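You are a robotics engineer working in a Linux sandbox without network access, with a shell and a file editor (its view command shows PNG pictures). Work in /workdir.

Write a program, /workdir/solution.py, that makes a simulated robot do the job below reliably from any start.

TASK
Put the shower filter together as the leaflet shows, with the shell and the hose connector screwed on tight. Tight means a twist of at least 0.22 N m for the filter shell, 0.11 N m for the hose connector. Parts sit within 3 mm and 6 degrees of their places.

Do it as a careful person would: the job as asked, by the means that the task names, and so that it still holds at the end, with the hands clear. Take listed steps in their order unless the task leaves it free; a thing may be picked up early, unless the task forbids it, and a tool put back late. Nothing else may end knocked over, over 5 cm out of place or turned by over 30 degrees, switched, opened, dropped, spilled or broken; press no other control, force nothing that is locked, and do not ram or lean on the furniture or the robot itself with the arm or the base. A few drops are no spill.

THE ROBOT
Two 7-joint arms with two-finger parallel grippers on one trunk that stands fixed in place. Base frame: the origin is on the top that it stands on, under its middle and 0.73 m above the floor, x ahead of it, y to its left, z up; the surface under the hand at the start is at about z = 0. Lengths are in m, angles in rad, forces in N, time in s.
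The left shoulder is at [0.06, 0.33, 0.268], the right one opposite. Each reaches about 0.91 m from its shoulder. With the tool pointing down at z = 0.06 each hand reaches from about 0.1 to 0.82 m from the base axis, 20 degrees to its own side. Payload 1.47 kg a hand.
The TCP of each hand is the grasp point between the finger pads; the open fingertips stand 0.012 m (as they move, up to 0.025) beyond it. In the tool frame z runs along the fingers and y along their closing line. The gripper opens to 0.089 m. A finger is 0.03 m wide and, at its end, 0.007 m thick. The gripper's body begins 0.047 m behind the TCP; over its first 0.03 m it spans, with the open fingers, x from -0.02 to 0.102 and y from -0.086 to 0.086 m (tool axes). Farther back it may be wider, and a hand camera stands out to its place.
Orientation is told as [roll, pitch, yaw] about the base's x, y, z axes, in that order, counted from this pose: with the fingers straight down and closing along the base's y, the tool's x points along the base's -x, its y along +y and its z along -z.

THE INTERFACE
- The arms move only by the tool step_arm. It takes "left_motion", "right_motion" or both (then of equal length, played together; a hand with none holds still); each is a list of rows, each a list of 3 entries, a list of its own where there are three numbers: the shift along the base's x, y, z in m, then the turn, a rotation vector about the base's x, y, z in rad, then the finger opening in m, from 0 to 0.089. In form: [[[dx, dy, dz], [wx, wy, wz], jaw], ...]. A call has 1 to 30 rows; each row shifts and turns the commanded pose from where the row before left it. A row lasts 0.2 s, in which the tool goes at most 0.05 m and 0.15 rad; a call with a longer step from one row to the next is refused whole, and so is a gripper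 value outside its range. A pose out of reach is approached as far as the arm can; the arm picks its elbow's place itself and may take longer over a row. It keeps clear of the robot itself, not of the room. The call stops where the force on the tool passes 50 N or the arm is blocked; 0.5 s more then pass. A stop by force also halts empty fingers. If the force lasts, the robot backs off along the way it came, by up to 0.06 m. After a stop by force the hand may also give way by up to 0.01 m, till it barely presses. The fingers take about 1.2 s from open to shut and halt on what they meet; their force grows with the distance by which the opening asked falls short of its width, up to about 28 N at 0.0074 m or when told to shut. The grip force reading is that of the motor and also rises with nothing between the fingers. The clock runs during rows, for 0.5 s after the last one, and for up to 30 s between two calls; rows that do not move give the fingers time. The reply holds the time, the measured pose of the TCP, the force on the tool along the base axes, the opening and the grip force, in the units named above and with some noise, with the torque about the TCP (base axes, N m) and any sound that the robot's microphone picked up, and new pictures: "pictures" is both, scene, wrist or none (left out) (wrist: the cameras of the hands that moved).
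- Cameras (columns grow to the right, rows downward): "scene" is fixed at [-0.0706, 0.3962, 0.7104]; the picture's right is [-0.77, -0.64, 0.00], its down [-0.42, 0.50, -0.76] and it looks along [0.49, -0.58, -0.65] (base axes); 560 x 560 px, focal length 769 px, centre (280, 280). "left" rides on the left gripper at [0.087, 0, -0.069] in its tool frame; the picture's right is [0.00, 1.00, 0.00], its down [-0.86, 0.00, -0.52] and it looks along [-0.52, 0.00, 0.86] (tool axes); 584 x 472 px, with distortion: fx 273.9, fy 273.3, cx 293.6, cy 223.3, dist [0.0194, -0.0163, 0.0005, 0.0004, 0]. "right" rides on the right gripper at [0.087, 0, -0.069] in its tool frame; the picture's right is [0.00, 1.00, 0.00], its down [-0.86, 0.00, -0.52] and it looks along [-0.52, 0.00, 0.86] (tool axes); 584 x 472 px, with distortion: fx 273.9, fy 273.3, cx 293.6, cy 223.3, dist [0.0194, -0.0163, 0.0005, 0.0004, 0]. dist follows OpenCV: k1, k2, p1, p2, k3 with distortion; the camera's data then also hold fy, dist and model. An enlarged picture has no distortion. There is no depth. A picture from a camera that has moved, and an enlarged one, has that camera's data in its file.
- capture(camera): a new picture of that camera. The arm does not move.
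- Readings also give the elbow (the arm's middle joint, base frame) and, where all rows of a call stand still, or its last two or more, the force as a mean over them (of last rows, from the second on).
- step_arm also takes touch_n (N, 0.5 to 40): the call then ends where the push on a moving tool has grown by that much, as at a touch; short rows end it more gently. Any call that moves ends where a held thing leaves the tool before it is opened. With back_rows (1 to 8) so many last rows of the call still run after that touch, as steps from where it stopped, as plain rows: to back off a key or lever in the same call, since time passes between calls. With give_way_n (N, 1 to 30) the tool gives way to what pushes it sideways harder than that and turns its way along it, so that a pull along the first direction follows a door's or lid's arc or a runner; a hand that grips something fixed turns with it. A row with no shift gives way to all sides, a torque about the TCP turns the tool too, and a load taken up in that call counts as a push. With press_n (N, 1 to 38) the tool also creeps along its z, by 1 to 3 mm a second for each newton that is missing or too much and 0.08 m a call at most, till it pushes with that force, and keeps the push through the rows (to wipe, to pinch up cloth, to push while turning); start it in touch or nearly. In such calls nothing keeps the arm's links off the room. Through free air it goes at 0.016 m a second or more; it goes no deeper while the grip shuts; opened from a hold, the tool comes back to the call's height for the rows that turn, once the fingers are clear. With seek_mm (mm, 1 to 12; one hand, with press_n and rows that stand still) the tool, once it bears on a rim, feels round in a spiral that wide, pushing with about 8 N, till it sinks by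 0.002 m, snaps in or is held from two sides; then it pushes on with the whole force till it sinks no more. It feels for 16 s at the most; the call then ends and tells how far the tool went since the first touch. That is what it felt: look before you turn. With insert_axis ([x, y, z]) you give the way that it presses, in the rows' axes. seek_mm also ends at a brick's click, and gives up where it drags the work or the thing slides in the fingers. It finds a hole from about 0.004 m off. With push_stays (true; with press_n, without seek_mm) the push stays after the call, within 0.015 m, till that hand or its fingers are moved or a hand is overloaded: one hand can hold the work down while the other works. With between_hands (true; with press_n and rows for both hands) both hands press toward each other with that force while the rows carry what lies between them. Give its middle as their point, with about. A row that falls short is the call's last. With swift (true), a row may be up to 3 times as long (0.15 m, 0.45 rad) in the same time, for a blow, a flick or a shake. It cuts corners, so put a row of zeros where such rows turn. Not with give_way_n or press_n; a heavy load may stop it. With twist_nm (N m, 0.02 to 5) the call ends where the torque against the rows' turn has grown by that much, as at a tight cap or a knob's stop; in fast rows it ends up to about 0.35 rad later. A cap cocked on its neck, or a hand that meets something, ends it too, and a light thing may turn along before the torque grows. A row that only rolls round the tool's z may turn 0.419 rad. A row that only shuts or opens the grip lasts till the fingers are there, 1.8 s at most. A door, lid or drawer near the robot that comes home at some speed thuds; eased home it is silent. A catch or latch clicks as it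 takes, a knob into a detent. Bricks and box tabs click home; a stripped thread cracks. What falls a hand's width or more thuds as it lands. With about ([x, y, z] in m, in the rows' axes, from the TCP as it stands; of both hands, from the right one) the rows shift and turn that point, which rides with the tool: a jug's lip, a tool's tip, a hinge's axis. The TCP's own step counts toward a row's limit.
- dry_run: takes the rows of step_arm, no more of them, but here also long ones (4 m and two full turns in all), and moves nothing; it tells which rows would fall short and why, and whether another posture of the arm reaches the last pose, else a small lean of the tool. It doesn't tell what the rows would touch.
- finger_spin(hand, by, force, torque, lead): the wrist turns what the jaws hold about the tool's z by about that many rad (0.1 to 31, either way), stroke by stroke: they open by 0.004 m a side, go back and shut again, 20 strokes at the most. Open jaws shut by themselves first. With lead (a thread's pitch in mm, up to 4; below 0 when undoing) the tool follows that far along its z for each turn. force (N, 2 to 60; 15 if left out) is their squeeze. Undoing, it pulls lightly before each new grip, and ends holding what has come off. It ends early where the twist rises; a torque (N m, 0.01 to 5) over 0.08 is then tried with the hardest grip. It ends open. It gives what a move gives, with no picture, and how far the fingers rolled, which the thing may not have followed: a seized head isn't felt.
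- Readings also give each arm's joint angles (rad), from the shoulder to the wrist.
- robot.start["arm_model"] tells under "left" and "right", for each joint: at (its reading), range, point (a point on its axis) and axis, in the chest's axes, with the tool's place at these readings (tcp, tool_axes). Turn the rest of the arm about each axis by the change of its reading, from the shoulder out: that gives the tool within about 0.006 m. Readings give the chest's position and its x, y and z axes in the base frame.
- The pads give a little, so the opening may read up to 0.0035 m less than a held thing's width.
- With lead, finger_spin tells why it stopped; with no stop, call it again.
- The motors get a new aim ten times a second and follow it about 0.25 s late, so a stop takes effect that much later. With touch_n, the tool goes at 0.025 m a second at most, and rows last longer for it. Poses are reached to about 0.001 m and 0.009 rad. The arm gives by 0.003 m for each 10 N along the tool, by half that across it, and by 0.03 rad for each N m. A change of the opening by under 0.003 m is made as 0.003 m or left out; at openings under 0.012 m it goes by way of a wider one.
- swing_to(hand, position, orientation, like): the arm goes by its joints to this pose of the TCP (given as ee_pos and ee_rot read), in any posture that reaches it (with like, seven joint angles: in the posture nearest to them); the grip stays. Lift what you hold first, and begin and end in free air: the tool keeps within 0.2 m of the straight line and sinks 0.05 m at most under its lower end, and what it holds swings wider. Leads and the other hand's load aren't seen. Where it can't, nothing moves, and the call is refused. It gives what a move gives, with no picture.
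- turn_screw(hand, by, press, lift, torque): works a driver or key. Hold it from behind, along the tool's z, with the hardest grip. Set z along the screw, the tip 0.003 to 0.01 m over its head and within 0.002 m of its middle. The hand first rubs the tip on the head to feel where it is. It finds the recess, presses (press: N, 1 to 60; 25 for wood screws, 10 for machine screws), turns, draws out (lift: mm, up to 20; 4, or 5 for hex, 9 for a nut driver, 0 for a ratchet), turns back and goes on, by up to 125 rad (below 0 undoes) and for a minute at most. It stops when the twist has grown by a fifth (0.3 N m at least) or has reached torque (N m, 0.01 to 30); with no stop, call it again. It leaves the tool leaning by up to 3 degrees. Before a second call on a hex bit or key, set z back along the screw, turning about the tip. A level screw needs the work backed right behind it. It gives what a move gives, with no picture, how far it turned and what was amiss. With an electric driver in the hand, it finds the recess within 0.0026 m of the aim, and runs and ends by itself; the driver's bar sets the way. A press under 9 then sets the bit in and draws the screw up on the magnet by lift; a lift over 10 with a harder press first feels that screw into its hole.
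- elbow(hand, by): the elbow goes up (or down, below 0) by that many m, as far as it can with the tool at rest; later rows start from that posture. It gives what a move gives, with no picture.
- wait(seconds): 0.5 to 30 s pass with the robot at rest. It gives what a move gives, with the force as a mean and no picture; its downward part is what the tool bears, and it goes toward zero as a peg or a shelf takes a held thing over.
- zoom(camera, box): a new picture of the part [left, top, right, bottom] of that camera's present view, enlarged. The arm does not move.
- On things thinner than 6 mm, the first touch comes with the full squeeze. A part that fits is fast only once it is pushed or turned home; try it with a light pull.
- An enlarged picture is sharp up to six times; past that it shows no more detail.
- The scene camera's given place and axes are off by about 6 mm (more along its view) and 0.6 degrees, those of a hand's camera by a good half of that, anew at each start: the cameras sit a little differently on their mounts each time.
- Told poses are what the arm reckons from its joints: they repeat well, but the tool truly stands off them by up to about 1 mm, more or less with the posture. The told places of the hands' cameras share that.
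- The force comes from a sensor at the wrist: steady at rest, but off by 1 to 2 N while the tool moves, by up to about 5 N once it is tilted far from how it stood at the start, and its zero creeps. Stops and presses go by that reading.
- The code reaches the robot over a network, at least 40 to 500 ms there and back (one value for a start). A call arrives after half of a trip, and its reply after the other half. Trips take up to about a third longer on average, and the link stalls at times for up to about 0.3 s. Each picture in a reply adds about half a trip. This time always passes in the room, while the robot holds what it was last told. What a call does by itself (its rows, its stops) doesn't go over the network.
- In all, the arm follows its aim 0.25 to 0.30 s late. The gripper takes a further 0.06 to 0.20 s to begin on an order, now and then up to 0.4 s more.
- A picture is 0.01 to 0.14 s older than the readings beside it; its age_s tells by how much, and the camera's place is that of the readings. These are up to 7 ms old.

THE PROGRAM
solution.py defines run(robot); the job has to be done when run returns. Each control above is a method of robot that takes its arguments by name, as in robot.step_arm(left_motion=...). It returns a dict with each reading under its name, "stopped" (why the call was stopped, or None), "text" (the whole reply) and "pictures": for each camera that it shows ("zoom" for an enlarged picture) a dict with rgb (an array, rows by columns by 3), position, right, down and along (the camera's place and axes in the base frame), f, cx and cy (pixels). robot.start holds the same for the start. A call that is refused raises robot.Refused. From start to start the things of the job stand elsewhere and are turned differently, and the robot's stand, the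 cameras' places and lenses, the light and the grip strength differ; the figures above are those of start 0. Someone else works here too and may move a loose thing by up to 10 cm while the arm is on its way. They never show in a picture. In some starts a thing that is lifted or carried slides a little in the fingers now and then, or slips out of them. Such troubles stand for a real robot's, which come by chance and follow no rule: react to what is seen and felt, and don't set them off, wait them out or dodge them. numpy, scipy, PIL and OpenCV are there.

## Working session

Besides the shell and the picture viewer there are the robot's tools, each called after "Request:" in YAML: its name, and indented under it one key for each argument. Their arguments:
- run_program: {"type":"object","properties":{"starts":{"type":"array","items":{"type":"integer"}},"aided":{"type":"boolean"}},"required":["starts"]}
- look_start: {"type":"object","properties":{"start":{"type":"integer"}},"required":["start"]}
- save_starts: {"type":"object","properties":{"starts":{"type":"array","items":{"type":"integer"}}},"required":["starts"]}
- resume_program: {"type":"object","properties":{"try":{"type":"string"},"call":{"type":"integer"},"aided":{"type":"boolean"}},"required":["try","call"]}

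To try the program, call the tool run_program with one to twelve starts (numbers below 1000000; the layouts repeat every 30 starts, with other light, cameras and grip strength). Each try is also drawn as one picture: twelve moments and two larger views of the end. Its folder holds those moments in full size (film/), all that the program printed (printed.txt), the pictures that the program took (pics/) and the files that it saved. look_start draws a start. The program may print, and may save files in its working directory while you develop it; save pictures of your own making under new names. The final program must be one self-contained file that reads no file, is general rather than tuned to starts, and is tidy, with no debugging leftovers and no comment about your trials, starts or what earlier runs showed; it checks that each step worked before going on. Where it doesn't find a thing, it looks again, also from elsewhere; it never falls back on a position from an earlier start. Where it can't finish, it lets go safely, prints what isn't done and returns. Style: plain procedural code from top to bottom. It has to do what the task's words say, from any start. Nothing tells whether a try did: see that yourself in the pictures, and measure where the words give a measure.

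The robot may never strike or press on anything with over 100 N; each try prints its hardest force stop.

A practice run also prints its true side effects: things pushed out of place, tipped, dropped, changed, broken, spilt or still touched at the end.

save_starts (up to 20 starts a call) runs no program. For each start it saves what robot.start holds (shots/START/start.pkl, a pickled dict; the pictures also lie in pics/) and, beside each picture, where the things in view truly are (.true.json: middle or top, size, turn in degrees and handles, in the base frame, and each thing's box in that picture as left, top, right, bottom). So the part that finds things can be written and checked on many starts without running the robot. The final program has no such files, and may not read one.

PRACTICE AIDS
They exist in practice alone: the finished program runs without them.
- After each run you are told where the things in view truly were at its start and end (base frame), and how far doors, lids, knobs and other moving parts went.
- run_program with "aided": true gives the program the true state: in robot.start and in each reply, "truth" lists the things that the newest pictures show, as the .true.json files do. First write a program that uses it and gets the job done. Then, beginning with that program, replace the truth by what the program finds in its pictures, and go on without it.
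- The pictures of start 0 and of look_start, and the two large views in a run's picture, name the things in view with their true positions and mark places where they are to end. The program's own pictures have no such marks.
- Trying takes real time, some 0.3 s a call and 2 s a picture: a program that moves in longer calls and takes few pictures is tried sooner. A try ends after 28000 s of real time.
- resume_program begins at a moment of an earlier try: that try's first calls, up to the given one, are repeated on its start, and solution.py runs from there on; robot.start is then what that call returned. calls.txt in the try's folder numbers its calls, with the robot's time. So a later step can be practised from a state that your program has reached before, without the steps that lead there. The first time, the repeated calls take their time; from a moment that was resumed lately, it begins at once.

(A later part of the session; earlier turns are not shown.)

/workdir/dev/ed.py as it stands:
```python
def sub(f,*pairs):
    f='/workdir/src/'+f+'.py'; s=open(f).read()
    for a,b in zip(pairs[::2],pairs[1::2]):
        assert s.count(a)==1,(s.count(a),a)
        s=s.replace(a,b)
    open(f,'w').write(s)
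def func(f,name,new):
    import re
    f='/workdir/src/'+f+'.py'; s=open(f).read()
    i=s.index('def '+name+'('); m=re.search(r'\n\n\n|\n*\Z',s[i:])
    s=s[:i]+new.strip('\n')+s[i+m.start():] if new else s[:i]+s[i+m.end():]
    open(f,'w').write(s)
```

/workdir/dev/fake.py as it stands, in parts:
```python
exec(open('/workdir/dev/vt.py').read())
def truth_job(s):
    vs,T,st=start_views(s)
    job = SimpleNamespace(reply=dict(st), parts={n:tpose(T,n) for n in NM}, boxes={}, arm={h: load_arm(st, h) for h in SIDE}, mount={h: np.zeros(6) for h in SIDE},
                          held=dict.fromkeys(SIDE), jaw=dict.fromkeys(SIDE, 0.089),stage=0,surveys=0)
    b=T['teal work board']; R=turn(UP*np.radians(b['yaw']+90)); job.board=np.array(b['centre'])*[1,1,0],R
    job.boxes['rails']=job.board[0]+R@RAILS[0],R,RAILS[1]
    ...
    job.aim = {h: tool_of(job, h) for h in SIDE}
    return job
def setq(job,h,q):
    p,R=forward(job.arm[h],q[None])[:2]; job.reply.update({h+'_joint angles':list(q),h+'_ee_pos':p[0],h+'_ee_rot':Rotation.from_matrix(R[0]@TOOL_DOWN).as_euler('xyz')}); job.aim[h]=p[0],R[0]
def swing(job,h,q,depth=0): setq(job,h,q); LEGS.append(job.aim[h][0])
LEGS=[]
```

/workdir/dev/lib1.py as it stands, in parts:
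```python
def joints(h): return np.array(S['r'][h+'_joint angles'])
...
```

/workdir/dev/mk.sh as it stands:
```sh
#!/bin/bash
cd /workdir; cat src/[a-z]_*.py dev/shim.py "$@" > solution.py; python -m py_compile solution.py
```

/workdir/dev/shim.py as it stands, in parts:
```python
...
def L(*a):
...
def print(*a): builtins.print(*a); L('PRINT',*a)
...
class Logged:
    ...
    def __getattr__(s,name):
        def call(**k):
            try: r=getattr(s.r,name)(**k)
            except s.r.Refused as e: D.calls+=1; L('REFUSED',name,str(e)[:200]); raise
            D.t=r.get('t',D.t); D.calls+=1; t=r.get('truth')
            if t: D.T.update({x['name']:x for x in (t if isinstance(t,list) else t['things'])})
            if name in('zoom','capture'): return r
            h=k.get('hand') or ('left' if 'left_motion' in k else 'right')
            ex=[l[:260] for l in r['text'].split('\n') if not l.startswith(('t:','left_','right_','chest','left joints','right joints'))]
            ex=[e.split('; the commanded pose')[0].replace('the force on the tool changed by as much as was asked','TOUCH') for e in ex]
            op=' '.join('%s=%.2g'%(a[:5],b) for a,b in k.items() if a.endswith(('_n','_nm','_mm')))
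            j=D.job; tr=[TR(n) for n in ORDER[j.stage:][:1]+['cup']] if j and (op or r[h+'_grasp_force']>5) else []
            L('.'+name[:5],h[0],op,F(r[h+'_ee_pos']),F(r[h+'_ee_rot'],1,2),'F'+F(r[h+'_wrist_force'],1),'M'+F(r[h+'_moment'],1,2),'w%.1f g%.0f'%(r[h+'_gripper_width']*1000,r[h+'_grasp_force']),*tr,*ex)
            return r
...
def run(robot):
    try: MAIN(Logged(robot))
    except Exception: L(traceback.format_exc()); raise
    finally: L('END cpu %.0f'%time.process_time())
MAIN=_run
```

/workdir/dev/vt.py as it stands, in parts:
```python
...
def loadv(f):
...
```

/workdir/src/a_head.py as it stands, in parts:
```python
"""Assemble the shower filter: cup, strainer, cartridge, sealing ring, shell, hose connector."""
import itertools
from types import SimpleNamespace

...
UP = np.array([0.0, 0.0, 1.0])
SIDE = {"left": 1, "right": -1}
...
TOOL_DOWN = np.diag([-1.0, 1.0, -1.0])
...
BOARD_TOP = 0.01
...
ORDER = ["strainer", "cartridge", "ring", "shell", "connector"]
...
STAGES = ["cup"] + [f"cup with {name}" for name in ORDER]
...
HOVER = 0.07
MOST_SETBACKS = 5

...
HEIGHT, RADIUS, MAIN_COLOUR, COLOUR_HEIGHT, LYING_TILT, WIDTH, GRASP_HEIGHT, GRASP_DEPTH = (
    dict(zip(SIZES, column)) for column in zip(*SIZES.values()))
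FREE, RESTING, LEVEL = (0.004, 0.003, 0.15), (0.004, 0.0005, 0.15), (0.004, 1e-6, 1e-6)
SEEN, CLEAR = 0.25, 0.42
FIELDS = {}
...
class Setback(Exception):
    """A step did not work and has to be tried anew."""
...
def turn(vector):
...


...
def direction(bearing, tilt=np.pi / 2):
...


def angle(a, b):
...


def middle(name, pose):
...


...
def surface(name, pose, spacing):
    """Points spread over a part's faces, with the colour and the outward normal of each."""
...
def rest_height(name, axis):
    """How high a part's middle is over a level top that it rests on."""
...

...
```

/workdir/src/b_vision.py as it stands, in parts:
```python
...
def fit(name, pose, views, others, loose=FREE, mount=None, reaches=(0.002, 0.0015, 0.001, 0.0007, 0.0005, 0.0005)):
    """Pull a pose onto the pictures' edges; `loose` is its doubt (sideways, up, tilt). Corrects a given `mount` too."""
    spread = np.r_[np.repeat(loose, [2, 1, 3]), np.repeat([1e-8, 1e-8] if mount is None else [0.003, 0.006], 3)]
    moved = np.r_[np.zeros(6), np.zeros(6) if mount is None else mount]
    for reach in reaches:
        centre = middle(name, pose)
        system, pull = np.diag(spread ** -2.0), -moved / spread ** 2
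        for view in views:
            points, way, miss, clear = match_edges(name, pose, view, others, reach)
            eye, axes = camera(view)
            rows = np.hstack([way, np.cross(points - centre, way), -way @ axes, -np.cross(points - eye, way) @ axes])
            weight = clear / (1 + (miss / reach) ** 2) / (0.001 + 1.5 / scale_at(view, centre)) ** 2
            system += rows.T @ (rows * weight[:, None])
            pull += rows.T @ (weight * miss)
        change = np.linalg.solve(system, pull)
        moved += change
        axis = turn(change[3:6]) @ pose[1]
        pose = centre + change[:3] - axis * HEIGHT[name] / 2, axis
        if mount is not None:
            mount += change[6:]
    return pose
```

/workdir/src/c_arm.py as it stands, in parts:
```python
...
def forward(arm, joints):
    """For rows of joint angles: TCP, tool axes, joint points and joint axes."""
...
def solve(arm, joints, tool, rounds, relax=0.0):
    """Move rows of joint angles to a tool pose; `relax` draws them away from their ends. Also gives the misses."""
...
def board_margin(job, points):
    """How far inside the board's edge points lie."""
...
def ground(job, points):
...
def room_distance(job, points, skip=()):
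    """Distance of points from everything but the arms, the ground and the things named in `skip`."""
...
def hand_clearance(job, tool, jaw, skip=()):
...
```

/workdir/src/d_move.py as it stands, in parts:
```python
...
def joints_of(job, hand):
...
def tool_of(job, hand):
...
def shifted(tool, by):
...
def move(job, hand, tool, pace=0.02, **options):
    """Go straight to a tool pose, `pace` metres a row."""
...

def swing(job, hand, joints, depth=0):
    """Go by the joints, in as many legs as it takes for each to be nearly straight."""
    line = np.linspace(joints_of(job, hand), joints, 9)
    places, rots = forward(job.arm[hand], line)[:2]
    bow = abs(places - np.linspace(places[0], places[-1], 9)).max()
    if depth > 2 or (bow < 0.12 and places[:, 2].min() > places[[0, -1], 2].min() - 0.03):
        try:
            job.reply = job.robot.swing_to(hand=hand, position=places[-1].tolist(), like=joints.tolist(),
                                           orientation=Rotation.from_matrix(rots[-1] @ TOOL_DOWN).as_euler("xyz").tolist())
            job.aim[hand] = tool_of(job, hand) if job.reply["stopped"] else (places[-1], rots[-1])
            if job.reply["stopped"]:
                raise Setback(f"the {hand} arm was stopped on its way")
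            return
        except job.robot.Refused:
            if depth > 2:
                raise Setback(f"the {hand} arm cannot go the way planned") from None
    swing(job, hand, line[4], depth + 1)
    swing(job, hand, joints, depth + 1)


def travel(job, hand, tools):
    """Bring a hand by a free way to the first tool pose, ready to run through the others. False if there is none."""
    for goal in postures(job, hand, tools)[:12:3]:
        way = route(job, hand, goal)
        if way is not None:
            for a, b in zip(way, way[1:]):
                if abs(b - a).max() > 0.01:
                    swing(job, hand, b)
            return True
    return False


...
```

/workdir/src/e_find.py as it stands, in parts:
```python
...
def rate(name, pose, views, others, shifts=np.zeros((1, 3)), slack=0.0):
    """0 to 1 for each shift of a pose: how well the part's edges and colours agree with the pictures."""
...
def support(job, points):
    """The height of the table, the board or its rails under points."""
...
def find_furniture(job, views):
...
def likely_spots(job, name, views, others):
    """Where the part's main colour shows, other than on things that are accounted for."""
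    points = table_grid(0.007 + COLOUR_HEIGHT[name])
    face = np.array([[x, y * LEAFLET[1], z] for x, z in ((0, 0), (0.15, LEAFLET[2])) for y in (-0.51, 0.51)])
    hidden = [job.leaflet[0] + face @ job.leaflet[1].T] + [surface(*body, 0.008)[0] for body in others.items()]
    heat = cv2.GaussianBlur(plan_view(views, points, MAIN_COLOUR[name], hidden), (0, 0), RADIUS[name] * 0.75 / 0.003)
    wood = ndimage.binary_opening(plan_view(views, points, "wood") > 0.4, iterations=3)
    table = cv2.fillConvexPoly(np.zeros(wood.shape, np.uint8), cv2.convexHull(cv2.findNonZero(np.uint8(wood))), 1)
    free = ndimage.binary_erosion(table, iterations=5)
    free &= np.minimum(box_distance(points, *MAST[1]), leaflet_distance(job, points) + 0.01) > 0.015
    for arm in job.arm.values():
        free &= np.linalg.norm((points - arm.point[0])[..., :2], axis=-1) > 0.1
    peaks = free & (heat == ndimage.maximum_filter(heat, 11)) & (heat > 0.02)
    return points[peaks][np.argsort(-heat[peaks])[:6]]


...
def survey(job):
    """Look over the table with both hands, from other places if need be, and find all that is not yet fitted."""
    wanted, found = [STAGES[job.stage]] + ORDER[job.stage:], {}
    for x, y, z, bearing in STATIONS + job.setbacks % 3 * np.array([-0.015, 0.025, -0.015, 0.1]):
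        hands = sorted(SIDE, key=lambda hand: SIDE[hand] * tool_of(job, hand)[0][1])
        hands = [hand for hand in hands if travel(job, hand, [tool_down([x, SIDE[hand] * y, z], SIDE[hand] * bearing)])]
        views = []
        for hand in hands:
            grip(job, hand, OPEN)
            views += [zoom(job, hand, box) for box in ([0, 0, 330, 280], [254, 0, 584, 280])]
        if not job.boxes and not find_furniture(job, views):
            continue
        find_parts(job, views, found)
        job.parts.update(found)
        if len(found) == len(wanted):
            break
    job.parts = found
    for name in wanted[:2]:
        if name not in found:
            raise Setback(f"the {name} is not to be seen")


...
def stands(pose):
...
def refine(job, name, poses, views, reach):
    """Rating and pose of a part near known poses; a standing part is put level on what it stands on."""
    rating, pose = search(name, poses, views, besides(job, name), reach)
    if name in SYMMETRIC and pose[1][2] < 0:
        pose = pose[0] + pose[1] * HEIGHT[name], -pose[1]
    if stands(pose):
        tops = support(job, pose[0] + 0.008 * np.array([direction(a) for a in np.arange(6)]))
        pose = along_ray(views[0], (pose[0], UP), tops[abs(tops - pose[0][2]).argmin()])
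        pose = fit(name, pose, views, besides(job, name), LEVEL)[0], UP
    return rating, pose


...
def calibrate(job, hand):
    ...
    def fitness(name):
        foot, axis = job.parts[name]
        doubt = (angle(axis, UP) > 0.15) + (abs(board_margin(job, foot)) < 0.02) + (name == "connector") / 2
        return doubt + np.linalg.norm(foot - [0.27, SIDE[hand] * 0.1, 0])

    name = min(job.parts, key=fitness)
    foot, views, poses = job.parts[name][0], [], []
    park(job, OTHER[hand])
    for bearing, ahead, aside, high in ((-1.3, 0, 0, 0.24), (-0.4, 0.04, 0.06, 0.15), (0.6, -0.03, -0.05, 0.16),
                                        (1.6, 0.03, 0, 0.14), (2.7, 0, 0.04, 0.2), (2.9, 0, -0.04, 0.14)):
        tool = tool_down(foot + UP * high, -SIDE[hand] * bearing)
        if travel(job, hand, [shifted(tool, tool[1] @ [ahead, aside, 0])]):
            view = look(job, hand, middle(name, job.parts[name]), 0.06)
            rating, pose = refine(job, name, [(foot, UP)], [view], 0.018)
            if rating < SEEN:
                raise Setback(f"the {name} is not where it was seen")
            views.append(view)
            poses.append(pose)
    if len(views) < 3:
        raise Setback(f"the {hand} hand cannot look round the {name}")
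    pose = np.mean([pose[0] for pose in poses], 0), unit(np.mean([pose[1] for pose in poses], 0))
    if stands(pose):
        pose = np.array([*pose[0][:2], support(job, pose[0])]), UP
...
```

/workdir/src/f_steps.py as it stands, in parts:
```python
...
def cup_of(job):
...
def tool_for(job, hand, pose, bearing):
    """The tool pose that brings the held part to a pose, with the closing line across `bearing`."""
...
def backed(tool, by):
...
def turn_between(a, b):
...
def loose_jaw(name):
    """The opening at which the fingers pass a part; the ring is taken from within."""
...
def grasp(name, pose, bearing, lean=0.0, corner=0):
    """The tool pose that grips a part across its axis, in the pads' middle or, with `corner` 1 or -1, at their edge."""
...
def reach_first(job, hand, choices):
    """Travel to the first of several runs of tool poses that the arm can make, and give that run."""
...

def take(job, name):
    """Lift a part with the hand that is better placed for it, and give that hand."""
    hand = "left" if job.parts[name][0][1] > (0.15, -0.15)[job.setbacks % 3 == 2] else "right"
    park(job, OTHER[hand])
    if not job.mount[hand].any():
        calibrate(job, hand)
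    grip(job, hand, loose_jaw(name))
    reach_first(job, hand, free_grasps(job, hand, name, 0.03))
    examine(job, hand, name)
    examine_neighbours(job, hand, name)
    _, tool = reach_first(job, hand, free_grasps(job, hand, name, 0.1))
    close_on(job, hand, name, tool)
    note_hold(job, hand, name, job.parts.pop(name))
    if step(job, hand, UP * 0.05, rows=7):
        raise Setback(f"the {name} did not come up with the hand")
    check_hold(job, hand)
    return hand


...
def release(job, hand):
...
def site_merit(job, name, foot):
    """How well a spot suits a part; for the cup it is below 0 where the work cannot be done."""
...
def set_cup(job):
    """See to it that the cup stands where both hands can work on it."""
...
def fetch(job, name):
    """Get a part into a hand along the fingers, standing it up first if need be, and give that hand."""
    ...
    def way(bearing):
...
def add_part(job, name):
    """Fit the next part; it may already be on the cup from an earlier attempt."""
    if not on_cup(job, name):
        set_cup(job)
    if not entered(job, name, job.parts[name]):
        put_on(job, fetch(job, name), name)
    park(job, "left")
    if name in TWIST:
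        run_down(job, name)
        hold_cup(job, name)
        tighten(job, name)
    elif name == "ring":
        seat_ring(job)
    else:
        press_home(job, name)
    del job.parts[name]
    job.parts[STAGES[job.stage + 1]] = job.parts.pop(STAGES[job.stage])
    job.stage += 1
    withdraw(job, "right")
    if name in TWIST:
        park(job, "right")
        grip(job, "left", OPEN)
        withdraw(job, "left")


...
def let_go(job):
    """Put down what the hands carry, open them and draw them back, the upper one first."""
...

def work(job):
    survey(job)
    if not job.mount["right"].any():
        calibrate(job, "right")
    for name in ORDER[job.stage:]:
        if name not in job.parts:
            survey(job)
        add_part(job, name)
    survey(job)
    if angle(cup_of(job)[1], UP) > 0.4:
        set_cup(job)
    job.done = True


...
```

```bash
cd /workdir && python - <<'E'
exec(open('dev/ed.py').read())
sub('e_find','''        doubt = (angle(axis, UP) > 0.15) + (abs(board_margin(job, foot)) < 0.02) + (name == "connector") / 2
        return doubt + np.linalg.norm(foot - [0.27, SIDE[hand] * 0.1, 0])
''','''        doubts = [angle(axis, UP) > 0.15, abs(board_margin(job, foot)) < 0.02, foot[2] > 0.025]
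        return sum(doubts) + (name in ("ring", "connector")) / 2 + np.linalg.norm(foot - [0.27, SIDE[hand] * 0.1, 0])
''','''            rating, pose = refine(job, name, [(foot, UP)], [view], 0.018)
''','''            rating, pose = refine(job, name, [(foot, UP), job.parts[name]], [view], 0.018)
''','''    if stands(pose):
        pose = np.array([*pose[0][:2], support(job, pose[0])]), UP
    reaches''','''    if angle(pose[1], UP) < 0.08:
        pose = np.array([*pose[0][:2], support(job, pose[0])]), UP
    reaches''')
sub('b_vision','''    spread = np.r_[np.repeat(loose, [2, 1, 3]), np.repeat([1e-8, 1e-8] if mount is None else [0.003, 0.006], 3)]
''','''    spread = np.repeat([loose, (1e-8, 1e-8, 1e-8) if mount is None else MOUNT], [2, 1, 3], axis=1).ravel()
''')
sub('a_head','''FREE, RESTING, LEVEL = (0.004, 0.003, 0.15), (0.004, 0.0005, 0.15), (0.004, 1e-6, 1e-6)
''','''
# Doubts about a pose: sideways, up (for a camera, along its view) and in its turn.
FREE, RESTING, LEVEL, MOUNT = (0.004, 0.003, 0.15), (0.004, 0.0005, 0.15), (0.004, 1e-6, 1e-6), (0.003, 0.006, 0.006)
''')
E
cat > dev/tfetch.py <<'E'
# kinematic test of standing parts up
exec(open('/workdir/dev/fake.py').read())
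def step(job,hand,shift=(0,0,0),spin=(0,0,0),rows=1,**o):
    tool=job.aim[hand][0]+shift,turn(spin)@job.aim[hand][1]
    q,miss=solve(job.arm[hand],joints_of(job,hand)[None],tool,12); setq(job,hand,q[0])
def grip(job,hand,jaw):
    job.jaw[hand]=jaw; job.reply[hand+'_gripper_width']=w=jaw if jaw else WIDTH[CUR]; return w
def check_hold(*a): pass
def examine_neighbours(*a): pass
def calibrate(*a): pass
def examine(job,hand,name):
    p=job.parts[name]; t=angle(p[1],UP); c=middle(name,p)
    ax=UP if t<0.62 else -UP if t>2.8 else direction(np.arctan2(p[1][1],p[1][0]),LYING_TILT[name])
    c[2]=ground(job,c)+rest_height(name,ax); job.parts[name]=c-ax*HEIGHT[name]/2,ax
_sd=set_down
def set_down(job,hand):
    n=job.held[hand][0]; l=angle(job.held[hand][1][1],-UP)*np.sign(job.held[hand][1][1][0]); _sd(job,hand); p=job.parts[n]
    H.append('%s%.2f>%.2f@%d'%(hand[0],l,angle(p[1],UP),np.degrees(np.arctan2(p[1][1],p[1][0]))))
for k in range(int(sys.argv[1]),int(sys.argv[2])):
    rng=np.random.default_rng(k); s=int(rng.integers(30)); job=truth_job(s); job.setbacks=0
    CUR=name=(sys.argv[3:] or ['connector','shell','cartridge','strainer','cup'])[k%(len(sys.argv[3:]) or 5)]
    if name!='cup':
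        job.stage=ORDER.index(name)
        for n in ['cup']+ORDER[:job.stage]: del job.parts[n]
        job.parts[STAGES[job.stage]]=np.array([0.285,0.0,0.01]),UP
        for n in ORDER[job.stage+1:]:
            if np.linalg.norm(job.parts[n][0]-cup_of(job)[0])<0.08: del job.parts[n]
    while 1:
        ax=direction(rng.uniform(0,6.28),LYING_TILT[name]) if rng.random()<0.8 or name in('strainer','cartridge') else -UP
        c=np.array([rng.uniform(0.15,0.5),rng.uniform(-0.35,0.3),0]); c[2]=ground(job,c)+rest_height(name,ax)
        if room_distance(job,surface(name,(c-ax*HEIGHT[name]/2,ax),0.005)[0],[name]).min()>0 and abs(board_margin(job,c))>0.025: break
    job.parts[name]=c-ax*HEIGHT[name]/2,ax; H=[]; t=time.time(); res='FAIL'
    for job.setbacks in (0,2):
        try:
            let_go(job); set_cup(job) if name=='cup' else fetch(job,name); res='ok'; break
        except Setback as e: H.append(str(e)[4:30])
    print(k,s,name,(c*1000).round(),'ax%d/%.1f'%(np.degrees(np.arctan2(ax[1],ax[0])),angle(ax,UP)),res,*H,'%.0fs'%(time.time()-t),flush=True)
E
export OMP_NUM_THREADS=1; (timeout 550 python dev/tfetch.py 0 25 > /tmp/f1.txt 2>&1 & timeout 550 python dev/tfetch.py 25 50 > /tmp/f2.txt 2>&1; wait); cat /tmp/f1.txt /tmp/f2.txt | cut -c1-200
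```

```text
0 25 connector [362. 124.  28.] ax-180/3.1 ok r-2.10>1.90@-179 r-0.90>0.40@150 11s
1 14 shell [200. 267.  34.] ax-180/3.1 ok l-1.95>1.57@29 r-1.05>0.20@0 12s
2 25 cartridge [182.  40.  32.] ax-67/1.6 ok r-1.05>0.20@-90 1s
3 24 strainer [206. 127.  25.] ax172/1.9 ok r-1.50>1.95@179 r-1.20>0.40@119 3s
4 21 cup [211. 217.  30.] ax-71/1.6 ok l-0.45>0.00@-19 1s
5 20 connector [ 330. -164.   28.] ax-180/3.1 FAIL r-1.95>1.90@-59 r-1.80>1.90@-60 r-1.80>1.90@-60 r-1.80>1.90@-60 connector cannot be grippe l-1.80>1.90@-59 l-1.80>1.90@-59 l-1.80>1.90@-59 l-1.80>1.9
6 13 shell [281. 292.  30.] ax132/1.6 ok l-0.45>0.00@105 1s
7 28 cartridge [437. 168.  32.] ax1/1.6 ok l-1.35>0.40@0 1s
8 21 strainer [426. 215.  15.] ax114/1.9 FAIL l-1.50>1.95@119 r-1.20>0.20@0 right hand finds no free w right arm has no free way  363s
9 12 cup [451. 247.  28.] ax-180/3.1 ok l-1.95>1.60@29 r-0.90>0.00@41 7s
10 23 connector [202. -17.  23.] ax-61/1.9 FAIL r-2.10>1.90@-29 r-1.20>1.90@-29 r-1.20>1.90@-29 r-1.20>1.90@-29 connector cannot be grippe l-1.35>1.90@-29 l-1.35>1.90@-29 l-1.35>1.90@-29 l-1.35>1.90@-
11 4 shell [ 368. -110.   44.] ax-180/3.1 ok r-1.95>1.57@-59 r-0.75>0.00@-89 5s
12 18 cartridge [ 213. -123.   32.] ax68/1.6 ok r-1.05>0.20@120 5s
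13 26 strainer [151. 242.  15.] ax-139/1.9 FAIL l-1.50>1.95@-150 r-1.50>1.95@-149 r-1.50>1.95@-149 r-1.50>1.95@-149 strainer cannot be gripped l-1.50>1.95@-149 l-1.50>1.95@-150 l-1.50>1.95@-149 l-1.50
14 4 cup [ 328. -201.   40.] ax143/1.6 ok r-0.60>0.00@-93 1s
15 27 connector [ 271. -321.   18.] ax-180/3.1 FAIL r-1.95>1.90@0 r-1.20>1.90@0 r-1.20>1.90@0 r-1.20>1.90@0 connector cannot be grippe l-1.20>1.90@0 l-1.20>1.90@0 l-1.20>1.90@0 l-1.20>1.90@0 connector
16 16 shell [ 288. -169.   40.] ax58/1.6 ok r-0.60>0.00@-14 1s
17 22 cartridge [ 279. -210.   32.] ax-159/1.6 ok r-1.20>0.40@-90 2s
25 15 connector [ 279. -349.   13.] ax77/1.9 ok r-0.90>1.90@179 r-1.20>1.90@-179 r-1.20>1.90@-179 r-1.20>1.90@-179 connector cannot be grippe l-0.90>1.90@-179 l-0.75>0.40@-30 38s
26 25 shell [209.  10.  40.] ax-131/1.6 ok r-0.75>0.20@89 191s
27 0 cartridge [263. 255.  22.] ax43/1.6 ok l-0.60>0.00@-51 1s
28 19 strainer [ 161. -317.   25.] ax-84/1.9 ok r-0.75>0.00@12 2s
29 28 cup [ 283. -335.   30.] ax141/1.6 ok r-0.30>0.00@174 3s
30 3 connector [357. 159.  23.] ax33/1.9 FAIL r-1.50>1.90@29 r-1.35>1.90@29 r-1.35>1.90@29 r-1.35>1.90@29 connector cannot be grippe l-1.20>1.90@29 l-1.20>1.90@29 l-1.20>1.90@29 l-1.20>1.90@29 connect
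31 16 shell [212. 286.  30.] ax18/1.6 ok l-0.45>0.00@117 1s
32 26 cartridge [385. 190.  22.] ax-12/1.6 ok l-1.05>0.20@0 1s
33 26 strainer [239.  33.  25.] ax-33/1.9 ok r-1.80>1.95@-30 r-1.05>0.20@-29 2s
34 1 cup [235.  73.  38.] ax-180/3.1 ok r-1.95>1.60@-90 r-0.60>0.00@124 7s
35 3 connector [ 481. -287.   13.] ax-23/1.9 FAIL r-0.90>1.90@0 r-1.05>1.90@-30 r-1.20>1.90@-29 r-1.20>1.90@-29 connector cannot be grippe l-1.20>1.90@-29 l-1.20>1.90@-29 l-1.20>1.90@-29 l-1.20>1.90@-
36 11 shell [291.  94.  40.] ax-38/1.6 ok r-1.50>1.57@-29 r-0.90>0.00@167 69s
37 4 cartridge [ 231. -326.   22.] ax-87/1.6 ok r-0.45>0.00@-16 1s
38 7 strainer [372. 256.  15.] ax-100/1.9 ok l-1.35>0.40@-90 1s
39 29 cup [257.  26.  40.] ax48/1.6 ok r-2.25>1.60@59 r-1.05>0.20@30 3s
40 16 connector [ 316. -130.   28.] ax-180/3.1 FAIL r-1.95>1.90@-29 r-1.05>1.90@-29 r-1.05>1.90@-29 r-1.05>1.90@-29 connector cannot be grippe l-1.35>1.90@-29 l-1.35>1.90@-29 l-1.35>1.90@-29 l-1.35>1.
41 19 shell [439. 202.  30.] ax45/1.6 ok l-0.45>0.00@-72 1s
42 2 cartridge [371. 143.  32.] ax-62/1.6 ok l-0.60>0.00@-125 1s
43 15 strainer [ 462. -169.   15.] ax-16/1.9 FAIL right hand finds no free w right hand finds no free w 0s
44 20 cup [ 207. -130.   38.] ax-180/3.1 ok r-1.95>1.60@60 r-0.60>0.00@-8 7s
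45 27 connector [358. -84.  23.] ax-73/1.9 ok r-0.75>0.40@-60 1s
46 15 shell [368. 257.  40.] ax98/1.6 ok l-0.45>0.00@10 1s
47 2 cartridge [186. 278.  22.] ax167/1.6 ok l-1.80>1.57@179 r-0.75>0.00@-95 12s
48 3 strainer [393.  74.  25.] ax-175/1.9 ok r-1.05>0.20@149 1s
49 1 cup [ 349. -338.   30.] ax-24/1.6 ok r-0.45>0.00@150 1s
```

```bash
cd /workdir && python - <<'E'
exec(open('dev/ed.py').read())
func('f_steps','set_down','''
def regrip_merit(job, name, pose):
    """How well a lying part can be taken anew, by a hand that leans in over its top from its own side."""
    tool = grasp(name, pose, np.arctan2(pose[1][1], pose[1][0]) + np.pi, 1.1 - LYING_TILT[name])
    room = min(hand_clearance(job, backed(tool, by), loose_jaw(name)) for by in (0.02, HOVER))
    return 40 * min(room, 0.016) + SIDE[hand_for(job, pose[0])] * pose[1][1]


def set_down(job, hand):
    """Stand the held part on a free spot of the board, or lay it there if this grip cannot stand it up."""
    name, ranked = job.held[hand][0], []
    grid = itertools.product(np.arange(-0.09, 0.1, 0.015), np.arange(-0.2, 0.21, 0.02), [BOARD_TOP])
    spots = sorted(job.board[0] + np.array(list(grid)) @ job.board[1].T, key=lambda spot: -site_merit(job, name, spot))
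    for size in (0, 0.2, 0.4, 0.55, LYING_TILT[name]):
        for i, tilt, bearing in itertools.product((0, 4, 12), {size, -size}, np.arange(12) * np.pi / 6):
            axis = direction(bearing, tilt)
            pose = spots[i] + UP * rest_height(name, axis) - axis * HEIGHT[name] / 2, axis
            tool = tool_for(job, hand, pose, bearing)
            room = min(hand_clearance(job, backed(tool, by), loose_jaw(name)) for by in (0, 0.03))
            if room > 0.001:
                merit = 25 * min(room, 0.016) - 5 * size - 0.03 * i - 0.1 * turn_between(tool, job.aim[hand])
                ranked.append((merit + (regrip_merit(job, name, pose) if size > 1 else 0), tool))
    ranked.sort(key=lambda entry: -entry[0])
    _, tool = reach_first(job, hand, [[shifted(tool, UP * 0.05), tool] for _, tool in ranked])
    sink = np.clip(hand_clearance(job, tool, WIDTH[name]) / 2 - 0.0005, 0, 0.003)
    move(job, hand, shifted(tool, -UP * sink), 0.002, touch_n=2.5)
    release(job, hand)
''')
sub('f_steps','''def take(job, name):
    """Lift a part with the hand that is better placed for it, and give that hand."""
    hand = "left" if job.parts[name][0][1] > (0.15, -0.15)[job.setbacks % 3 == 2] else "right"
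''','''def hand_for(job, point):
    """The hand that is better placed for a point; now and then the left one gets its turn at the middle."""
    return "left" if point[1] > (-0.15 if job.setbacks % 3 == 2 else 0.15) else "right"


def take(job, name):
    """Lift a part, and give the hand that has it."""
    hand = hand_for(job, job.parts[name][0])
''')
E
python - <<'E'
exec(open('/workdir/dev/vt.py').read())
for n in ('connector','shell','strainer'):
    ax=direction(-1.57,LYING_TILT[n]); t=grasp(n,(np.zeros(3),ax),-1.57+np.pi,1.1-LYING_TILT[n]); print(t[1][:,2],t[1][:,0])
E
```

```text
[-0.    0.89 -0.45] [-0.    0.45  0.89]
[-0.    0.89 -0.45] [-0.    0.45  0.89]
[-0.    0.89 -0.45] [-0.    0.45  0.89]
```

```bash
cd /workdir; export OMP_NUM_THREADS=1; (timeout 500 python dev/tfetch.py 0 25 connector strainer connector > /tmp/f1.txt 2>&1 & timeout 500 python dev/tfetch.py 25 50 connector strainer connector > /tmp/f2.txt 2>&1; wait); cat /tmp/f1.txt /tmp/f2.txt | cut -c1-170
```

```text
0 25 connector [362. 124.  28.] ax-180/3.1 ok r-2.10>1.90@-120 r-0.75>0.40@-119 6s
1 14 strainer [ 338. -136.   25.] ax-88/1.9 FAIL right hand finds no free w left hand finds no free wa 1s
2 25 connector [182.  40.  23.] ax-67/1.9 ok r-1.50>1.90@-89 r-0.75>0.40@-119 2s
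3 24 connector [206. 127.  23.] ax172/1.9 ok r-1.50>1.90@179 r-1.20>0.40@-89 3s
4 21 strainer [211. 217.  15.] ax-71/1.9 ok l-1.05>0.20@-60 2s
5 20 connector [ 330. -164.   28.] ax-180/3.1 ok r-1.95>1.90@-89 r-0.90>0.55@-89 5s
6 13 connector [281. 292.  13.] ax132/1.9 ok l-0.90>0.55@120 1s
7 28 strainer [ 247. -184.   25.] ax109/1.9 ok r-1.05>0.20@119 1s
8 21 connector [287. -65.  28.] ax-180/3.1 ok r-1.95>1.90@-89 r-0.75>0.40@-119 5s
9 12 connector [422. 115.  23.] ax-142/1.9 ok r-1.20>0.40@-89 1s
10 23 strainer [202. -17.  25.] ax-61/1.9 ok r-0.75>0.00@146 1s
11 4 connector [ 368. -110.   28.] ax-180/3.1 ok r-1.95>1.90@-89 r-0.75>0.40@-119 4s
12 18 connector [ 216. -233.   28.] ax-180/3.1 ok r-1.80>1.90@-89 r-0.75>0.40@-89 15s
13 26 strainer [151. 242.  15.] ax-139/1.9 ok l-1.50>0.55@0 6s
14 4 connector [401. -46.  23.] ax-85/1.9 ok r-0.75>0.40@-120 1s
15 27 connector [ 271. -321.   18.] ax-180/3.1 ok r-1.95>1.90@-59 r-0.90>0.40@-60 4s
16 16 strainer [ 393. -249.   25.] ax66/1.9 ok r-1.05>0.20@120 2s
17 22 connector [ 279. -210.   23.] ax-159/1.9 ok r-1.65>1.90@-89 r-0.75>0.40@-119 3s
18 26 connector [179. 280.  13.] ax101/1.9 ok l-0.75>0.40@90 3s
19 17 strainer [ 339. -147.   25.] ax-78/1.9 ok r-0.75>0.00@-123 1s
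20 26 connector [333. -84.  23.] ax43/1.9 ok r-2.10>1.90@-90 r-0.75>0.40@-119 2s
21 9 connector [181.  60.  23.] ax-104/1.9 ok r-1.05>0.40@-90 2s
22 23 strainer [ 443. -317.   15.] ax-53/1.9 FAIL right hand finds no free w right hand finds no free w 1s
23 1 connector [190.  75.  23.] ax46/1.9 ok r-0.90>0.55@0 1s
24 11 connector [327.  17.  23.] ax-153/1.9 ok r-2.10>1.90@-120 r-1.65>1.90@-119 r-1.65>1.90@-119 r-1.65>1.90@-119 connector cannot be grippe l-1.65>1.90@89 l-0.75>0.40@-
25 15 strainer [ 279. -349.   15.] ax77/1.9 ok r-0.90>0.00@-166 2s
26 25 connector [209.  10.  23.] ax-131/1.9 ok right hand finds no free w r-1.05>0.40@119 201s
27 0 connector [263. 255.  13.] ax43/1.9 ok l-0.90>0.55@59 1s
28 19 strainer [ 161. -317.   25.] ax-84/1.9 ok r-0.75>0.00@12 1s
29 28 connector [ 283. -335.   13.] ax141/1.9 ok r-1.50>1.90@-89 r-0.75>0.40@-89 2s
30 3 connector [357. 159.  23.] ax33/1.9 ok r-1.50>1.90@-59 r-0.75>0.40@-60 2s
31 16 strainer [212. 286.  15.] ax18/1.9 ok l-0.90>0.00@163 2s
32 26 connector [ 311. -144.   28.] ax-180/3.1 ok r-1.95>1.90@-89 r-0.75>0.40@-119 4s
33 26 connector [239.  33.  23.] ax-33/1.9 ok right hand finds no free w r-2.10>1.90@59 l-0.90>0.55@59 138s
34 1 strainer [378. -35.  25.] ax87/1.9 ok r-1.05>0.20@90 1s
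35 3 connector [ 481. -287.   13.] ax-23/1.9 ok r-0.90>0.55@-60 1s
36 11 connector [291.  94.  23.] ax-38/1.9 ok r-1.80>1.90@-120 r-1.65>1.90@-119 r-1.65>1.90@-119 r-1.65>1.90@-119 connector cannot be grippe l-1.65>1.90@89 l-0.75>0.40@-1
37 4 strainer [ 231. -326.   15.] ax-87/1.9 ok r-0.75>0.00@-171 1s
38 7 connector [372. 256.  13.] ax-100/1.9 ok l-1.05>1.90@-90 r-0.75>0.40@-120 2s
39 29 connector [230. 261.  23.] ax54/1.9 ok l-0.60>0.40@59 1s
40 16 strainer [188.  64.  25.] ax40/1.9 ok r-1.05>0.20@0 1s
41 19 connector [439. 202.  13.] ax45/1.9 ok l-0.75>0.40@59 1s
42 2 connector [416. 161.  28.] ax-180/3.1 ok l-1.95>1.90@-89 r-0.75>0.40@-120 5s
43 15 strainer [ 462. -169.   15.] ax-16/1.9 FAIL right hand finds no free w right hand finds no free w 1s
44 20 connector [ 207. -130.   28.] ax-180/3.1 ok r-1.95>1.90@-89 r-0.90>0.55@-89 5s
45 27 connector [358. -84.  23.] ax-73/1.9 ok r-0.75>0.40@-60 1s
46 15 strainer [368. 257.  25.] ax98/1.9 ok l-0.75>0.00@49 1s
47 2 connector [186. 278.  13.] ax167/1.9 ok l-1.95>1.90@-89 r-0.75>0.40@-120 3s
48 3 connector [393.  74.  23.] ax-175/1.9 ok r-1.35>0.55@119 1s
49 1 strainer [ 349. -338.   15.] ax-24/1.9 ok r-0.75>0.00@25 2s
```

```bash
cd /workdir; cat > dev/moves.py <<'E'
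import pickle,glob,sys,numpy as np,os
for d in sys.argv[1:]:
    last={}; out=[]
    log=[l for l in open(d+'/log.txt') if ' take ' in l or 'PRINT Try' in l or 'put_on' in l]
    for f in sorted(glob.glob(d+'/v*.pkl')):
        T=pickle.load(open(f,'rb'))['truth']; n=int(os.path.basename(f)[1:5])
        for k,x in T.items():
            c=np.array(x['centre'])
            if k in last and np.linalg.norm((c-last[k])[:2])>0.008 and abs(c[2]-last[k][2])<0.012 and c[2]<0.05: out.append((n,'MOVE %s %s->%s'%(k,(last[k]*1000).round(),(c*1000).round())))
            last[k]=c
    out+=[(int(l.split()[0]),' '.join(l.split()[2:])[:70].replace('PRINT Trying again','!')) for l in log if 'put_on' not in l]
    print(d,'; '.join('%d %s'%o for o in sorted(out))[:900])
E
python dev/moves.py runs/033_start{3,4,6,7,8,9,10,11,13}
```

```text
runs/033_start3 25 take strainer; 73 take cartridge; 108 take ring; 190 take shell; 288 take connector
runs/033_start4 25 take strainer; 44 !: the fingers did not close on the strainer.; 56 MOVE strainer [278. 204.  35.]->[233. 130.  35.]; 56 take strainer; 84 take cartridge; 116 take ring; 178 take shell; 264 take connector
runs/033_start6 26 take strainer; 57 take cartridge; 85 take ring; 146 take shell; 228 take connector; 239 !: the fingers did not close on the connector.; 251 MOVE hose connector [ 392. -134.   28.]->[ 308. -110.   28.]; 251 take connector
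runs/033_start7 25 take strainer; 52 take cartridge; 79 take ring; 157 take shell; 237 take connector; 243 !: the left arm cannot go the way planned.; 255 take connector
runs/033_start8 25 take strainer; 31 !: the fingers did not close on the strainer.; 43 MOVE strainer [239.  86.  35.]->[239.   7.  35.]; 43 take strainer; 72 take cartridge; 82 !: the fingers did not close on the cartridge.; 94 MOVE pleated cartridge [ 407. -123.   39.]->[ 401. -130.   39.]; 94 take cartridge; 138 take ring; 183 take shell; 265 take connector
runs/033_start9 25 take strainer; 55 take cartridge; 83 take ring; 155 take shell; 236 take connector
runs/033_start10 25 take strainer; 69 take cartridge; 106 take ring; 152 take shell; 234 take connector
runs/033_start11 33 take cup; 46 take strainer; 95 take cartridge; 135 take ring; 201 take shell; 290 take connector
runs/033_start13 25 take strainer; 68 take cartridge; 74 !: the cartridge is not where it was seen.; 86 take cartridge; 99 !: the fingers did not close on the cartridge.; 111 take cartridge; 122 !: the left arm was stopped on its way.; 134 take cup with strainer; 138 MOVE pleated cartridge [318. -44.  39.]->[ 329. -135.   39.]; 149 take cartridge; 155 !: the cartridge is not where it was seen.; 167 take cartridge; 200 take ring; 247 take shell; 342 take connector
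```

```bash
cd /workdir; W=190 dev/lg 033_start8 72 83; W=200 dev/lg 033_start13 111 149
```

```text
 72 127 .step_ r [277.2 -147.0 133.6] [-3.14] F[-0.3 0.0 0.4] M[-0.03 -0.03 0.00] w0.0 g23 cart[407 -123 39] y-110 t0 cup[277 -148 38] y131 t0
 72 127 add_part cartridge
 72 127 take cartridge
 75 131 SEE cartridge 0.32 1 [407.5 -122.5 10.0] tilt 0.0 err[0.5 0.5 -0.0] t0
 78 136 SEE cartridge 0.37 2 [384.0 -123.8 18.9] tilt 26.1 err[-10.3 -0.2 6.0] t0
 79 136 SEE shell 0.57 1 [357.6 -6.2 10.0] tilt 0.0 err[-0.4 0.8 -0.5] t0
 79 136 SEE connector 0.58 1 [377.3 -197.6 10.0] tilt 0.0 err[0.3 0.4 -0.5] t0
 79 136 SEE cup with strainer 0.67 1 [277.1 -147.0 10.0] tilt 0.0 err[0.1 1.0 -0.0] t0
 81 143 .step_ r touch=4 [406.9 -123.2 67.6] [0.39 -0.24 2.14] F[-0.2 0.0 -0.6] M[0.04 -0.02 -0.01] w58.0 g0 cart[405 -125 39] y-109 t0 cup[277 -148 38] y131 t0
 82 145 .step_ r [410.3 -122.0 71.1] [0.38 -0.24 2.14] F[2.2 1.5 3.4] M[0.18 -0.17 -0.04] w48.3 g27 cart[404 -126 41] y-104 t6 cup[277 -148 38] y131 t0
 82 145 PRINT Trying again: the fingers did not close on the cartridge.
 82 145 let_go
 111 223 find_parts
 111 223 find_parts -> cpu 13.8
 111 223 FOUND shell [350.9 -202.2 10.3] tilt 0.7 err[0.2 0.6 -0.2] t0
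 111 223 FOUND cup with strainer [290.2 2.0 10.3] tilt 0.7 err[0.5 0.1 0.3] t0
 111 223 FOUND cartridge [445.8 -98.8 10.7] tilt 2.8 err[-0.0 1.8 0.7] t0
 111 223 FOUND ring [264.5 -124.1 17.0] tilt 0.7 err[-0.5 0.9 0.0] t0
 111 223 FOUND connector [434.0 3.8 14.3] tilt 16.8 err[2.2 3.6 3.0] t0
 111 223 add_part cartridge
 111 223 take cartridge
 115 246 SEE cartridge 0.47 1 [445.2 -101.8 10.0] tilt 0.0 err[-0.8 0.2 -0.0] t0
 116 246 SEE shell 0.00 1 [350.4 -203.0 10.0] tilt 0.0 err[-0.6 0.0 -0.5] t0
 116 246 SEE connector 0.31 1 [433.4 -2.9 13.3] tilt 12.6 err[1.8 -1.7 2.4] t0
 118 252 .step_ l touch=4 [445.5 -101.9 64.2] [-3.14] F[0.1 0.3 -0.1] M[-0.04 0.01 0.00] w58.1 g0 cart[446 -102 39] y14 t0 cup[290 2 38] y46 t0
 119 254 .step_ l [445.4 -102.0 64.3] [-3.14] F[0.3 0.0 0.5] M[0.00 0.05 0.00] w42.9 g27 cart[446 -102 39] y14 t0 cup[290 2 38] y46 t0
 120 256 .step_ l [445.0 -101.9 113.8] [-3.14] F[0.2 0.3 -1.0] M[-0.04 0.02 0.00] w42.9 g27 cart[445 -102 89] y14 t0 cup[290 2 38] y46 t0
 121 256 HELD cartridge 0.40 [443.7 -102.1 58.9] tilt 0.7 err[-2.0 0.1 -1.1] t0 d[-1.1 0.4 0.6] was [444.8 -101.7 59.5] tilt 0.0 err[-1.2 0.3 -0.5] t0
 121 256 put_on left cartridge
 122 259 .swing l [286.5 -37.0 162.2] [0.01 0.01 3.14] F[-0.4 -0.1 -0.1] M[0.00 -0.02 -0.01] w11.2 g1 stopped: the held thing left the tool
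 122 259 PRINT Trying again: the left arm was stopped on its way.
 122 259 let_go
 126 264 survey
 134 275 find_parts
 134 275 find_parts -> cpu 12.1
 134 275 FOUND shell [350.7 -202.5 10.4] tilt 0.7 err[0.1 0.4 -0.1] t0
 134 275 FOUND cup with strainer [290.7 2.6 10.3] tilt 0.8 err[0.4 0.3 0.3] t0
 134 275 FOUND cartridge [317.9 -42.6 9.7] tilt 0.2 err[-0.2 1.4 -0.3] t0
 134 275 FOUND ring [264.6 -124.4 17.2] tilt 0.9 err[-0.4 0.7 0.2] t0
 134 275 FOUND connector [429.5 -4.0 10.4] tilt 1.4 err[0.3 0.4 -0.2] t0
 134 275 add_part cartridge
 134 275 take cup with strainer
 138 296 SEE cup with strainer 0.54 1 [290.0 2.1 10.0] tilt 0.0 err[-0.0 0.1 -0.0] t0
 139 296 SEE cartridge 0.02 1 [307.5 -40.2 10.0] tilt 0.0 err[-21.5 94.8 -0.0] t0
 139 296 SEE ring 0.75 1 [264.9 -125.5 17.0] tilt 0.0 err[-0.1 -0.5 0.0] t0
 139 296 SEE connector 0.33 1 [429.4 -4.0 10.0] tilt 0.0 err[0.4 0.0 -0.5] t0
 141 303 .step_ r touch=4 [289.9 2.5 53.7] [2.36] F[0.3 -0.2 0.3] M[0.01 0.03 0.01] w72.8 g0 cart[329 -135 39] y29 t0 cup[290 2 38] y46 t0
 142 305 .step_ r [289.8 2.4 53.7] [2.36] F[0.5 -0.2 0.3] M[0.01 0.06 0.01] w58.7 g28 cart[329 -135 39] y29 t0 cup[290 2 38] y46 t0
 143 307 .step_ r [290.2 1.9 103.4] [2.36] F[0.5 0.0 -1.9] M[-0.01 0.08 0.01] w58.7 g28 cart[329 -135 39] y29 t0 cup[290 2 88] y46 t0
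 144 307 HELD cup with strainer 0.42 [290.4 2.2 59.5] tilt 1.0 err[-1.0 -0.0 -0.5] t0 d[-0.4 -0.5 0.2] was [290.4 1.6 59.7] tilt 0.0 err[-0.6 -0.4 -0.3] t0
 144 307 set_down right
 145 310 .swing r [262.2 42.0 104.0] [2.62] F[0.4 0.2 -1.7] M[-0.03 0.05 0.01] w58.7 g27 cart[329 -135 39] y29 t0 cup[262 42 89] y61 t0
 146 317 .step_ r touch=2.5 [261.9 42.1 53.5] [2.62] F[0.1 0.2 -0.3] M[-0.04 -0.01 0.01] w58.7 g27 cart[329 -135 39] y29 t0 cup[262 42 38] y61 t0 row 27: TOUCH
 149 320 SEE cup with strainer 0.54 1 [262.0 41.6 10.0] tilt 0.0 err[0.0 -0.4 -0.0] t0
 149 320 take cartridge
```

```bash
cd /workdir && python - <<'E'
exec(open('dev/ed.py').read())
func('d_move','swing','''
def swing(job, hand, joints, depth=0):
    """Go by the joints, in as many legs as it takes for each to be nearly straight. False if the robot refuses."""
    line = np.linspace(joints_of(job, hand), joints, 9)
    places, rots = forward(job.arm[hand], line)[:2]
    bow = abs(places - np.linspace(places[0], places[-1], 9)).max()
    if depth > 2 or (bow < 0.12 and places[:, 2].min() > places[[0, -1], 2].min() - 0.03):
        orientation = Rotation.from_matrix(rots[-1] @ TOOL_DOWN).as_euler("xyz")
        with contextlib.suppress(job.robot.Refused):
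            job.reply = job.robot.swing_to(hand=hand, position=places[-1].tolist(), orientation=orientation.tolist(),
                                           like=joints.tolist())
            job.aim[hand] = tool_of(job, hand) if job.reply["stopped"] else (places[-1], rots[-1])
            if job.reply["stopped"]:
                raise Setback(f"the {hand} arm was stopped on its way ({job.reply['stopped']})")
            return True
    return depth <= 2 and swing(job, hand, line[4], depth + 1) and swing(job, hand, joints, depth + 1)
''')
sub('d_move','''        if way is not None:
            for a, b in zip(way, way[1:]):
                if abs(b - a).max() > 0.01:
                    swing(job, hand, b)
            return True
''','''        if way is not None and all(swing(job, hand, b) for a, b in zip(way, way[1:]) if abs(b - a).max() > 0.01):
            return True
''')
sub('a_head','import itertools\n','import contextlib\nimport itertools\n','MOST_SETBACKS = 5','MOST_SETBACKS = 6')
sub('e_find','''> 0.4, iterations=3)
    table''','''> 0.4, iterations=3) | (ground(job, points) > 0)
    table''','''        if not job.boxes and not find_furniture(job, views):''','''        if not views or not (job.boxes or find_furniture(job, views)):''')
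sub('f_steps','''    job.stage += 1
''','''    job.stage, job.setbacks = job.stage + 1, 0
''','''def work(job):
    survey(job)
''','''def work(job):
    """Fit all that is not yet fitted; when a step keeps going wrong, the cameras are calibrated anew."""
    if job.setbacks % 5 == 4:
        job.mount = {hand: np.zeros(6) for hand in SIDE}
    survey(job)
''')
s=open('dev/shim.py').read().replace("L('END cpu %.0f'%time.process_time())","L('END cpu %.0f'%time.process_time(),'rss',__import__('resource').getrusage(0).ru_maxrss//1024)")
open('dev/shim.py','w').write(s)
s=open('dev/fake.py').read().replace("LEGS.append(job.aim[h][0])","LEGS.append(job.aim[h][0]); return True")
open('dev/fake.py','w').write(s)
E
cat dev/tdet.py; python - <<'E'
exec(open('/workdir/dev/vt.py').read())
for f in glob.glob('/workdir/runs/033_start13/v007[14]*cartridge.pkl')+glob.glob('/workdir/runs/033_start8/v0075*cartridge.pkl')+['/workdir/runs/033_start13/v0222_78_cup_with_cartridge.pkl']:
    v=loadv(f); n,p=list(v['bodies'].items())[0]; print(rate(n,p,[v],v['others']))
E
```

```text
exec(open('dev/fake.py').read())
ims=[]
_g=guesses_on_table
def guesses_on_table(job,name,views,others):
    out=list(_g(job,name,views,others)); G[name]=sorted([round(float(g[0]),2) for g in out])[::-1][:4]; return out
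for d in sys.argv[1:]:
    s=int(d.split('start')[1]); pics=pickle.load(open(d+'/pics.pkl','rb')); G={}
    tj=truth_job(s%30); job=truth_job(s%30); job.parts={}; job.boxes={}; T=start_views(s%30)[1]
    views=[make_view(z,z['tcp'],0.089,np.zeros(6)) for z in pics]
    t=time.time(); ok=find_furniture(job,views)
    find_parts(job,views,job.parts); print(s,ok,'%.1fs'%(time.time()-t),G['cup with strainer'])
    for n,p in job.parts.items():
        print('    %-9s'%n,G[n],(middle(n,p)-T[NM[n]]['centre'])*1000,'tilt %.0f/%d'%(np.degrees(angle(p[1],UP)),T[NM[n]]['tilt']))
    for v in views: ims.append(draw(v,job.parts))
mont(ims[:8],4,0.8)
[0.52]
[0.52]
[0.5]
[0.69]
[0.35]
```

```bash
cd /workdir && export OMP_NUM_THREADS=1; (/usr/bin/time -f "%M KB" python dev/tdet.py runs/016_start{0,2,12} > /tmp/f1.txt 2>&1 || python dev/tdet.py runs/016_start{0,2,12} > /tmp/f1.txt 2>&1 & python dev/tdet.py runs/016_start{17,24,26} > /tmp/f2.txt 2>&1; wait); cat /tmp/f1.txt /tmp/f2.txt; dev/mk.sh
```

```text
0 True 17.5s [0.44, 0.14, 0.14, 0.04]
    shell     [0.82, 0.6, 0.2, 0.05] [-5.41 -3.94 -0.19] tilt 1/0
    cartridge [0.8, 0.04, 0.03, 0.03] [-5.7  -3.3   0.48] tilt 2/0
    cup       [0.73, 0.62, 0.14, 0.09] [0.08 0.52 0.62] tilt 20/18
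    ring      [0.76, 0.14, 0.12, 0.05] [-7.99 -3.87  0.07] tilt 1/0
    strainer  [0.56, 0.0, 0.0, 0.0] [-6.36 -2.59 -0.  ] tilt 0/0
    connector [0.42, 0.09, 0.08, 0.0] [-10.38  -8.13   8.45] tilt 20/109
2 True 18.0s [0.46, 0.42, 0.15, 0.04]
    cup       [0.81, 0.63, 0.09, 0.05] [1.16 8.37 0.24] tilt 1/0
    cartridge [0.76, 0.05, 0.04, 0.03] [-0.46  1.17  0.93] tilt 4/0
    shell     [0.75, 0.69, 0.06, 0.05] [ 0.51  0.3  -0.37] tilt 0/0
    ring      [0.68, 0.09, 0.02, 0.0] [ 1.84 -0.38  0.52] tilt 2/0
    strainer  [0.65, 0.0, 0.0, 0.0] [ 1.24  8.61 -0.  ] tilt 0/0
    connector [0.53, 0.22, 0.11, 0.08] [3.09 8.77 0.87] tilt 6/0
12 True 18.3s [0.45, 0.16, 0.08, 0.03]
    shell     [0.8, 0.64, 0.08, 0.06] [ 1.76  4.42 -0.42] tilt 0/0
    cartridge [0.77, 0.05, 0.05, 0.04] [-3.06 -3.11  1.  ] tilt 4/0
    cup       [0.75, 0.61, 0.12, 0.05] [-0.1  -0.3   4.72] tilt 15/0
    ring      [0.7, 0.04, 0.04, 0.0] [-1.97  4.21  1.44] tilt 3/0
    strainer  [0.65, 0.0, 0.0, 0.0] [-3.58  8.58 -0.  ] tilt 1/0
    connector [0.49, 0.19, 0.11, 0.05] [ 1.12  6.86 -0.09] tilt 2/0
17 True 19.3s [0.47, 0.4, 0.09, 0.04]
    shell     [0.82, 0.3, 0.05, 0.05] [-4.81  7.26  0.01] tilt 1/0
    cartridge [0.78, 0.05, 0.04, 0.04] [-3.74 -0.38  0.56] tilt 3/0
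    cup       [0.66, 0.54, 0.1, 0.06] [-2.81 -0.18  0.85] tilt 90/90
    ring      [0.77, 0.06, 0.04, 0.03] [-5.69  8.42  0.1 ] tilt 1/0
    connector [0.47, 0.13, 0.13, 0.09] [-2.03  0.68  0.29] tilt 3/0
    strainer  [0.42, 0.0, 0.0, 0.0] [-3.03  0.15 -0.36] tilt 23/24
24 True 18.2s [0.42, 0.35, 0.09, 0.06]
    shell     [0.8, 0.53, 0.04, 0.04] [-1.35 -2.46 -0.23] tilt 1/0
    cup       [0.79, 0.56, 0.11, 0.06] [-2.21 -2.19  0.06] tilt 0/0
    cartridge [0.65, 0.06, 0.06, 0.06] [-2.73  2.77 -0.08] tilt 1/0
    ring      [0.75, 0.07, 0.07, 0.02] [-2.   -3.08  0.59] tilt 2/0
    connector [0.51, 0.1, 0.04, 0.03] [-1.74 -1.73 -0.28] tilt 1/0
    strainer  [0.43, 0.03, 0.0, 0.0] [-4.14 -2.71 -0.38] tilt 19/18
26 True 17.2s [0.4, 0.34, 0.16, 0.0]
    shell     [0.75, 0.52, 0.05, 0.05] [ 4.67 -3.54 -0.24] tilt 1/0
    cup       [0.74, 0.5, 0.11, 0.0] [ 3.27 -2.54  0.35] tilt 1/0
    cartridge [0.65, 0.06, 0.05, 0.03] [-10.86 -13.24   6.24] tilt 24/0
    ring      [0.77, 0.02, 0.02, 0.0] [ 4.14 -2.46  0.48] tilt 2/0
    strainer  [0.61, 0.03, 0.02, 0.0] [-6.33 -4.94  0.31] tilt 2/0
    connector [0.44, 0.13, 0.11, 0.09] [ 4.27 -3.2  -0.41] tilt 0/0
```

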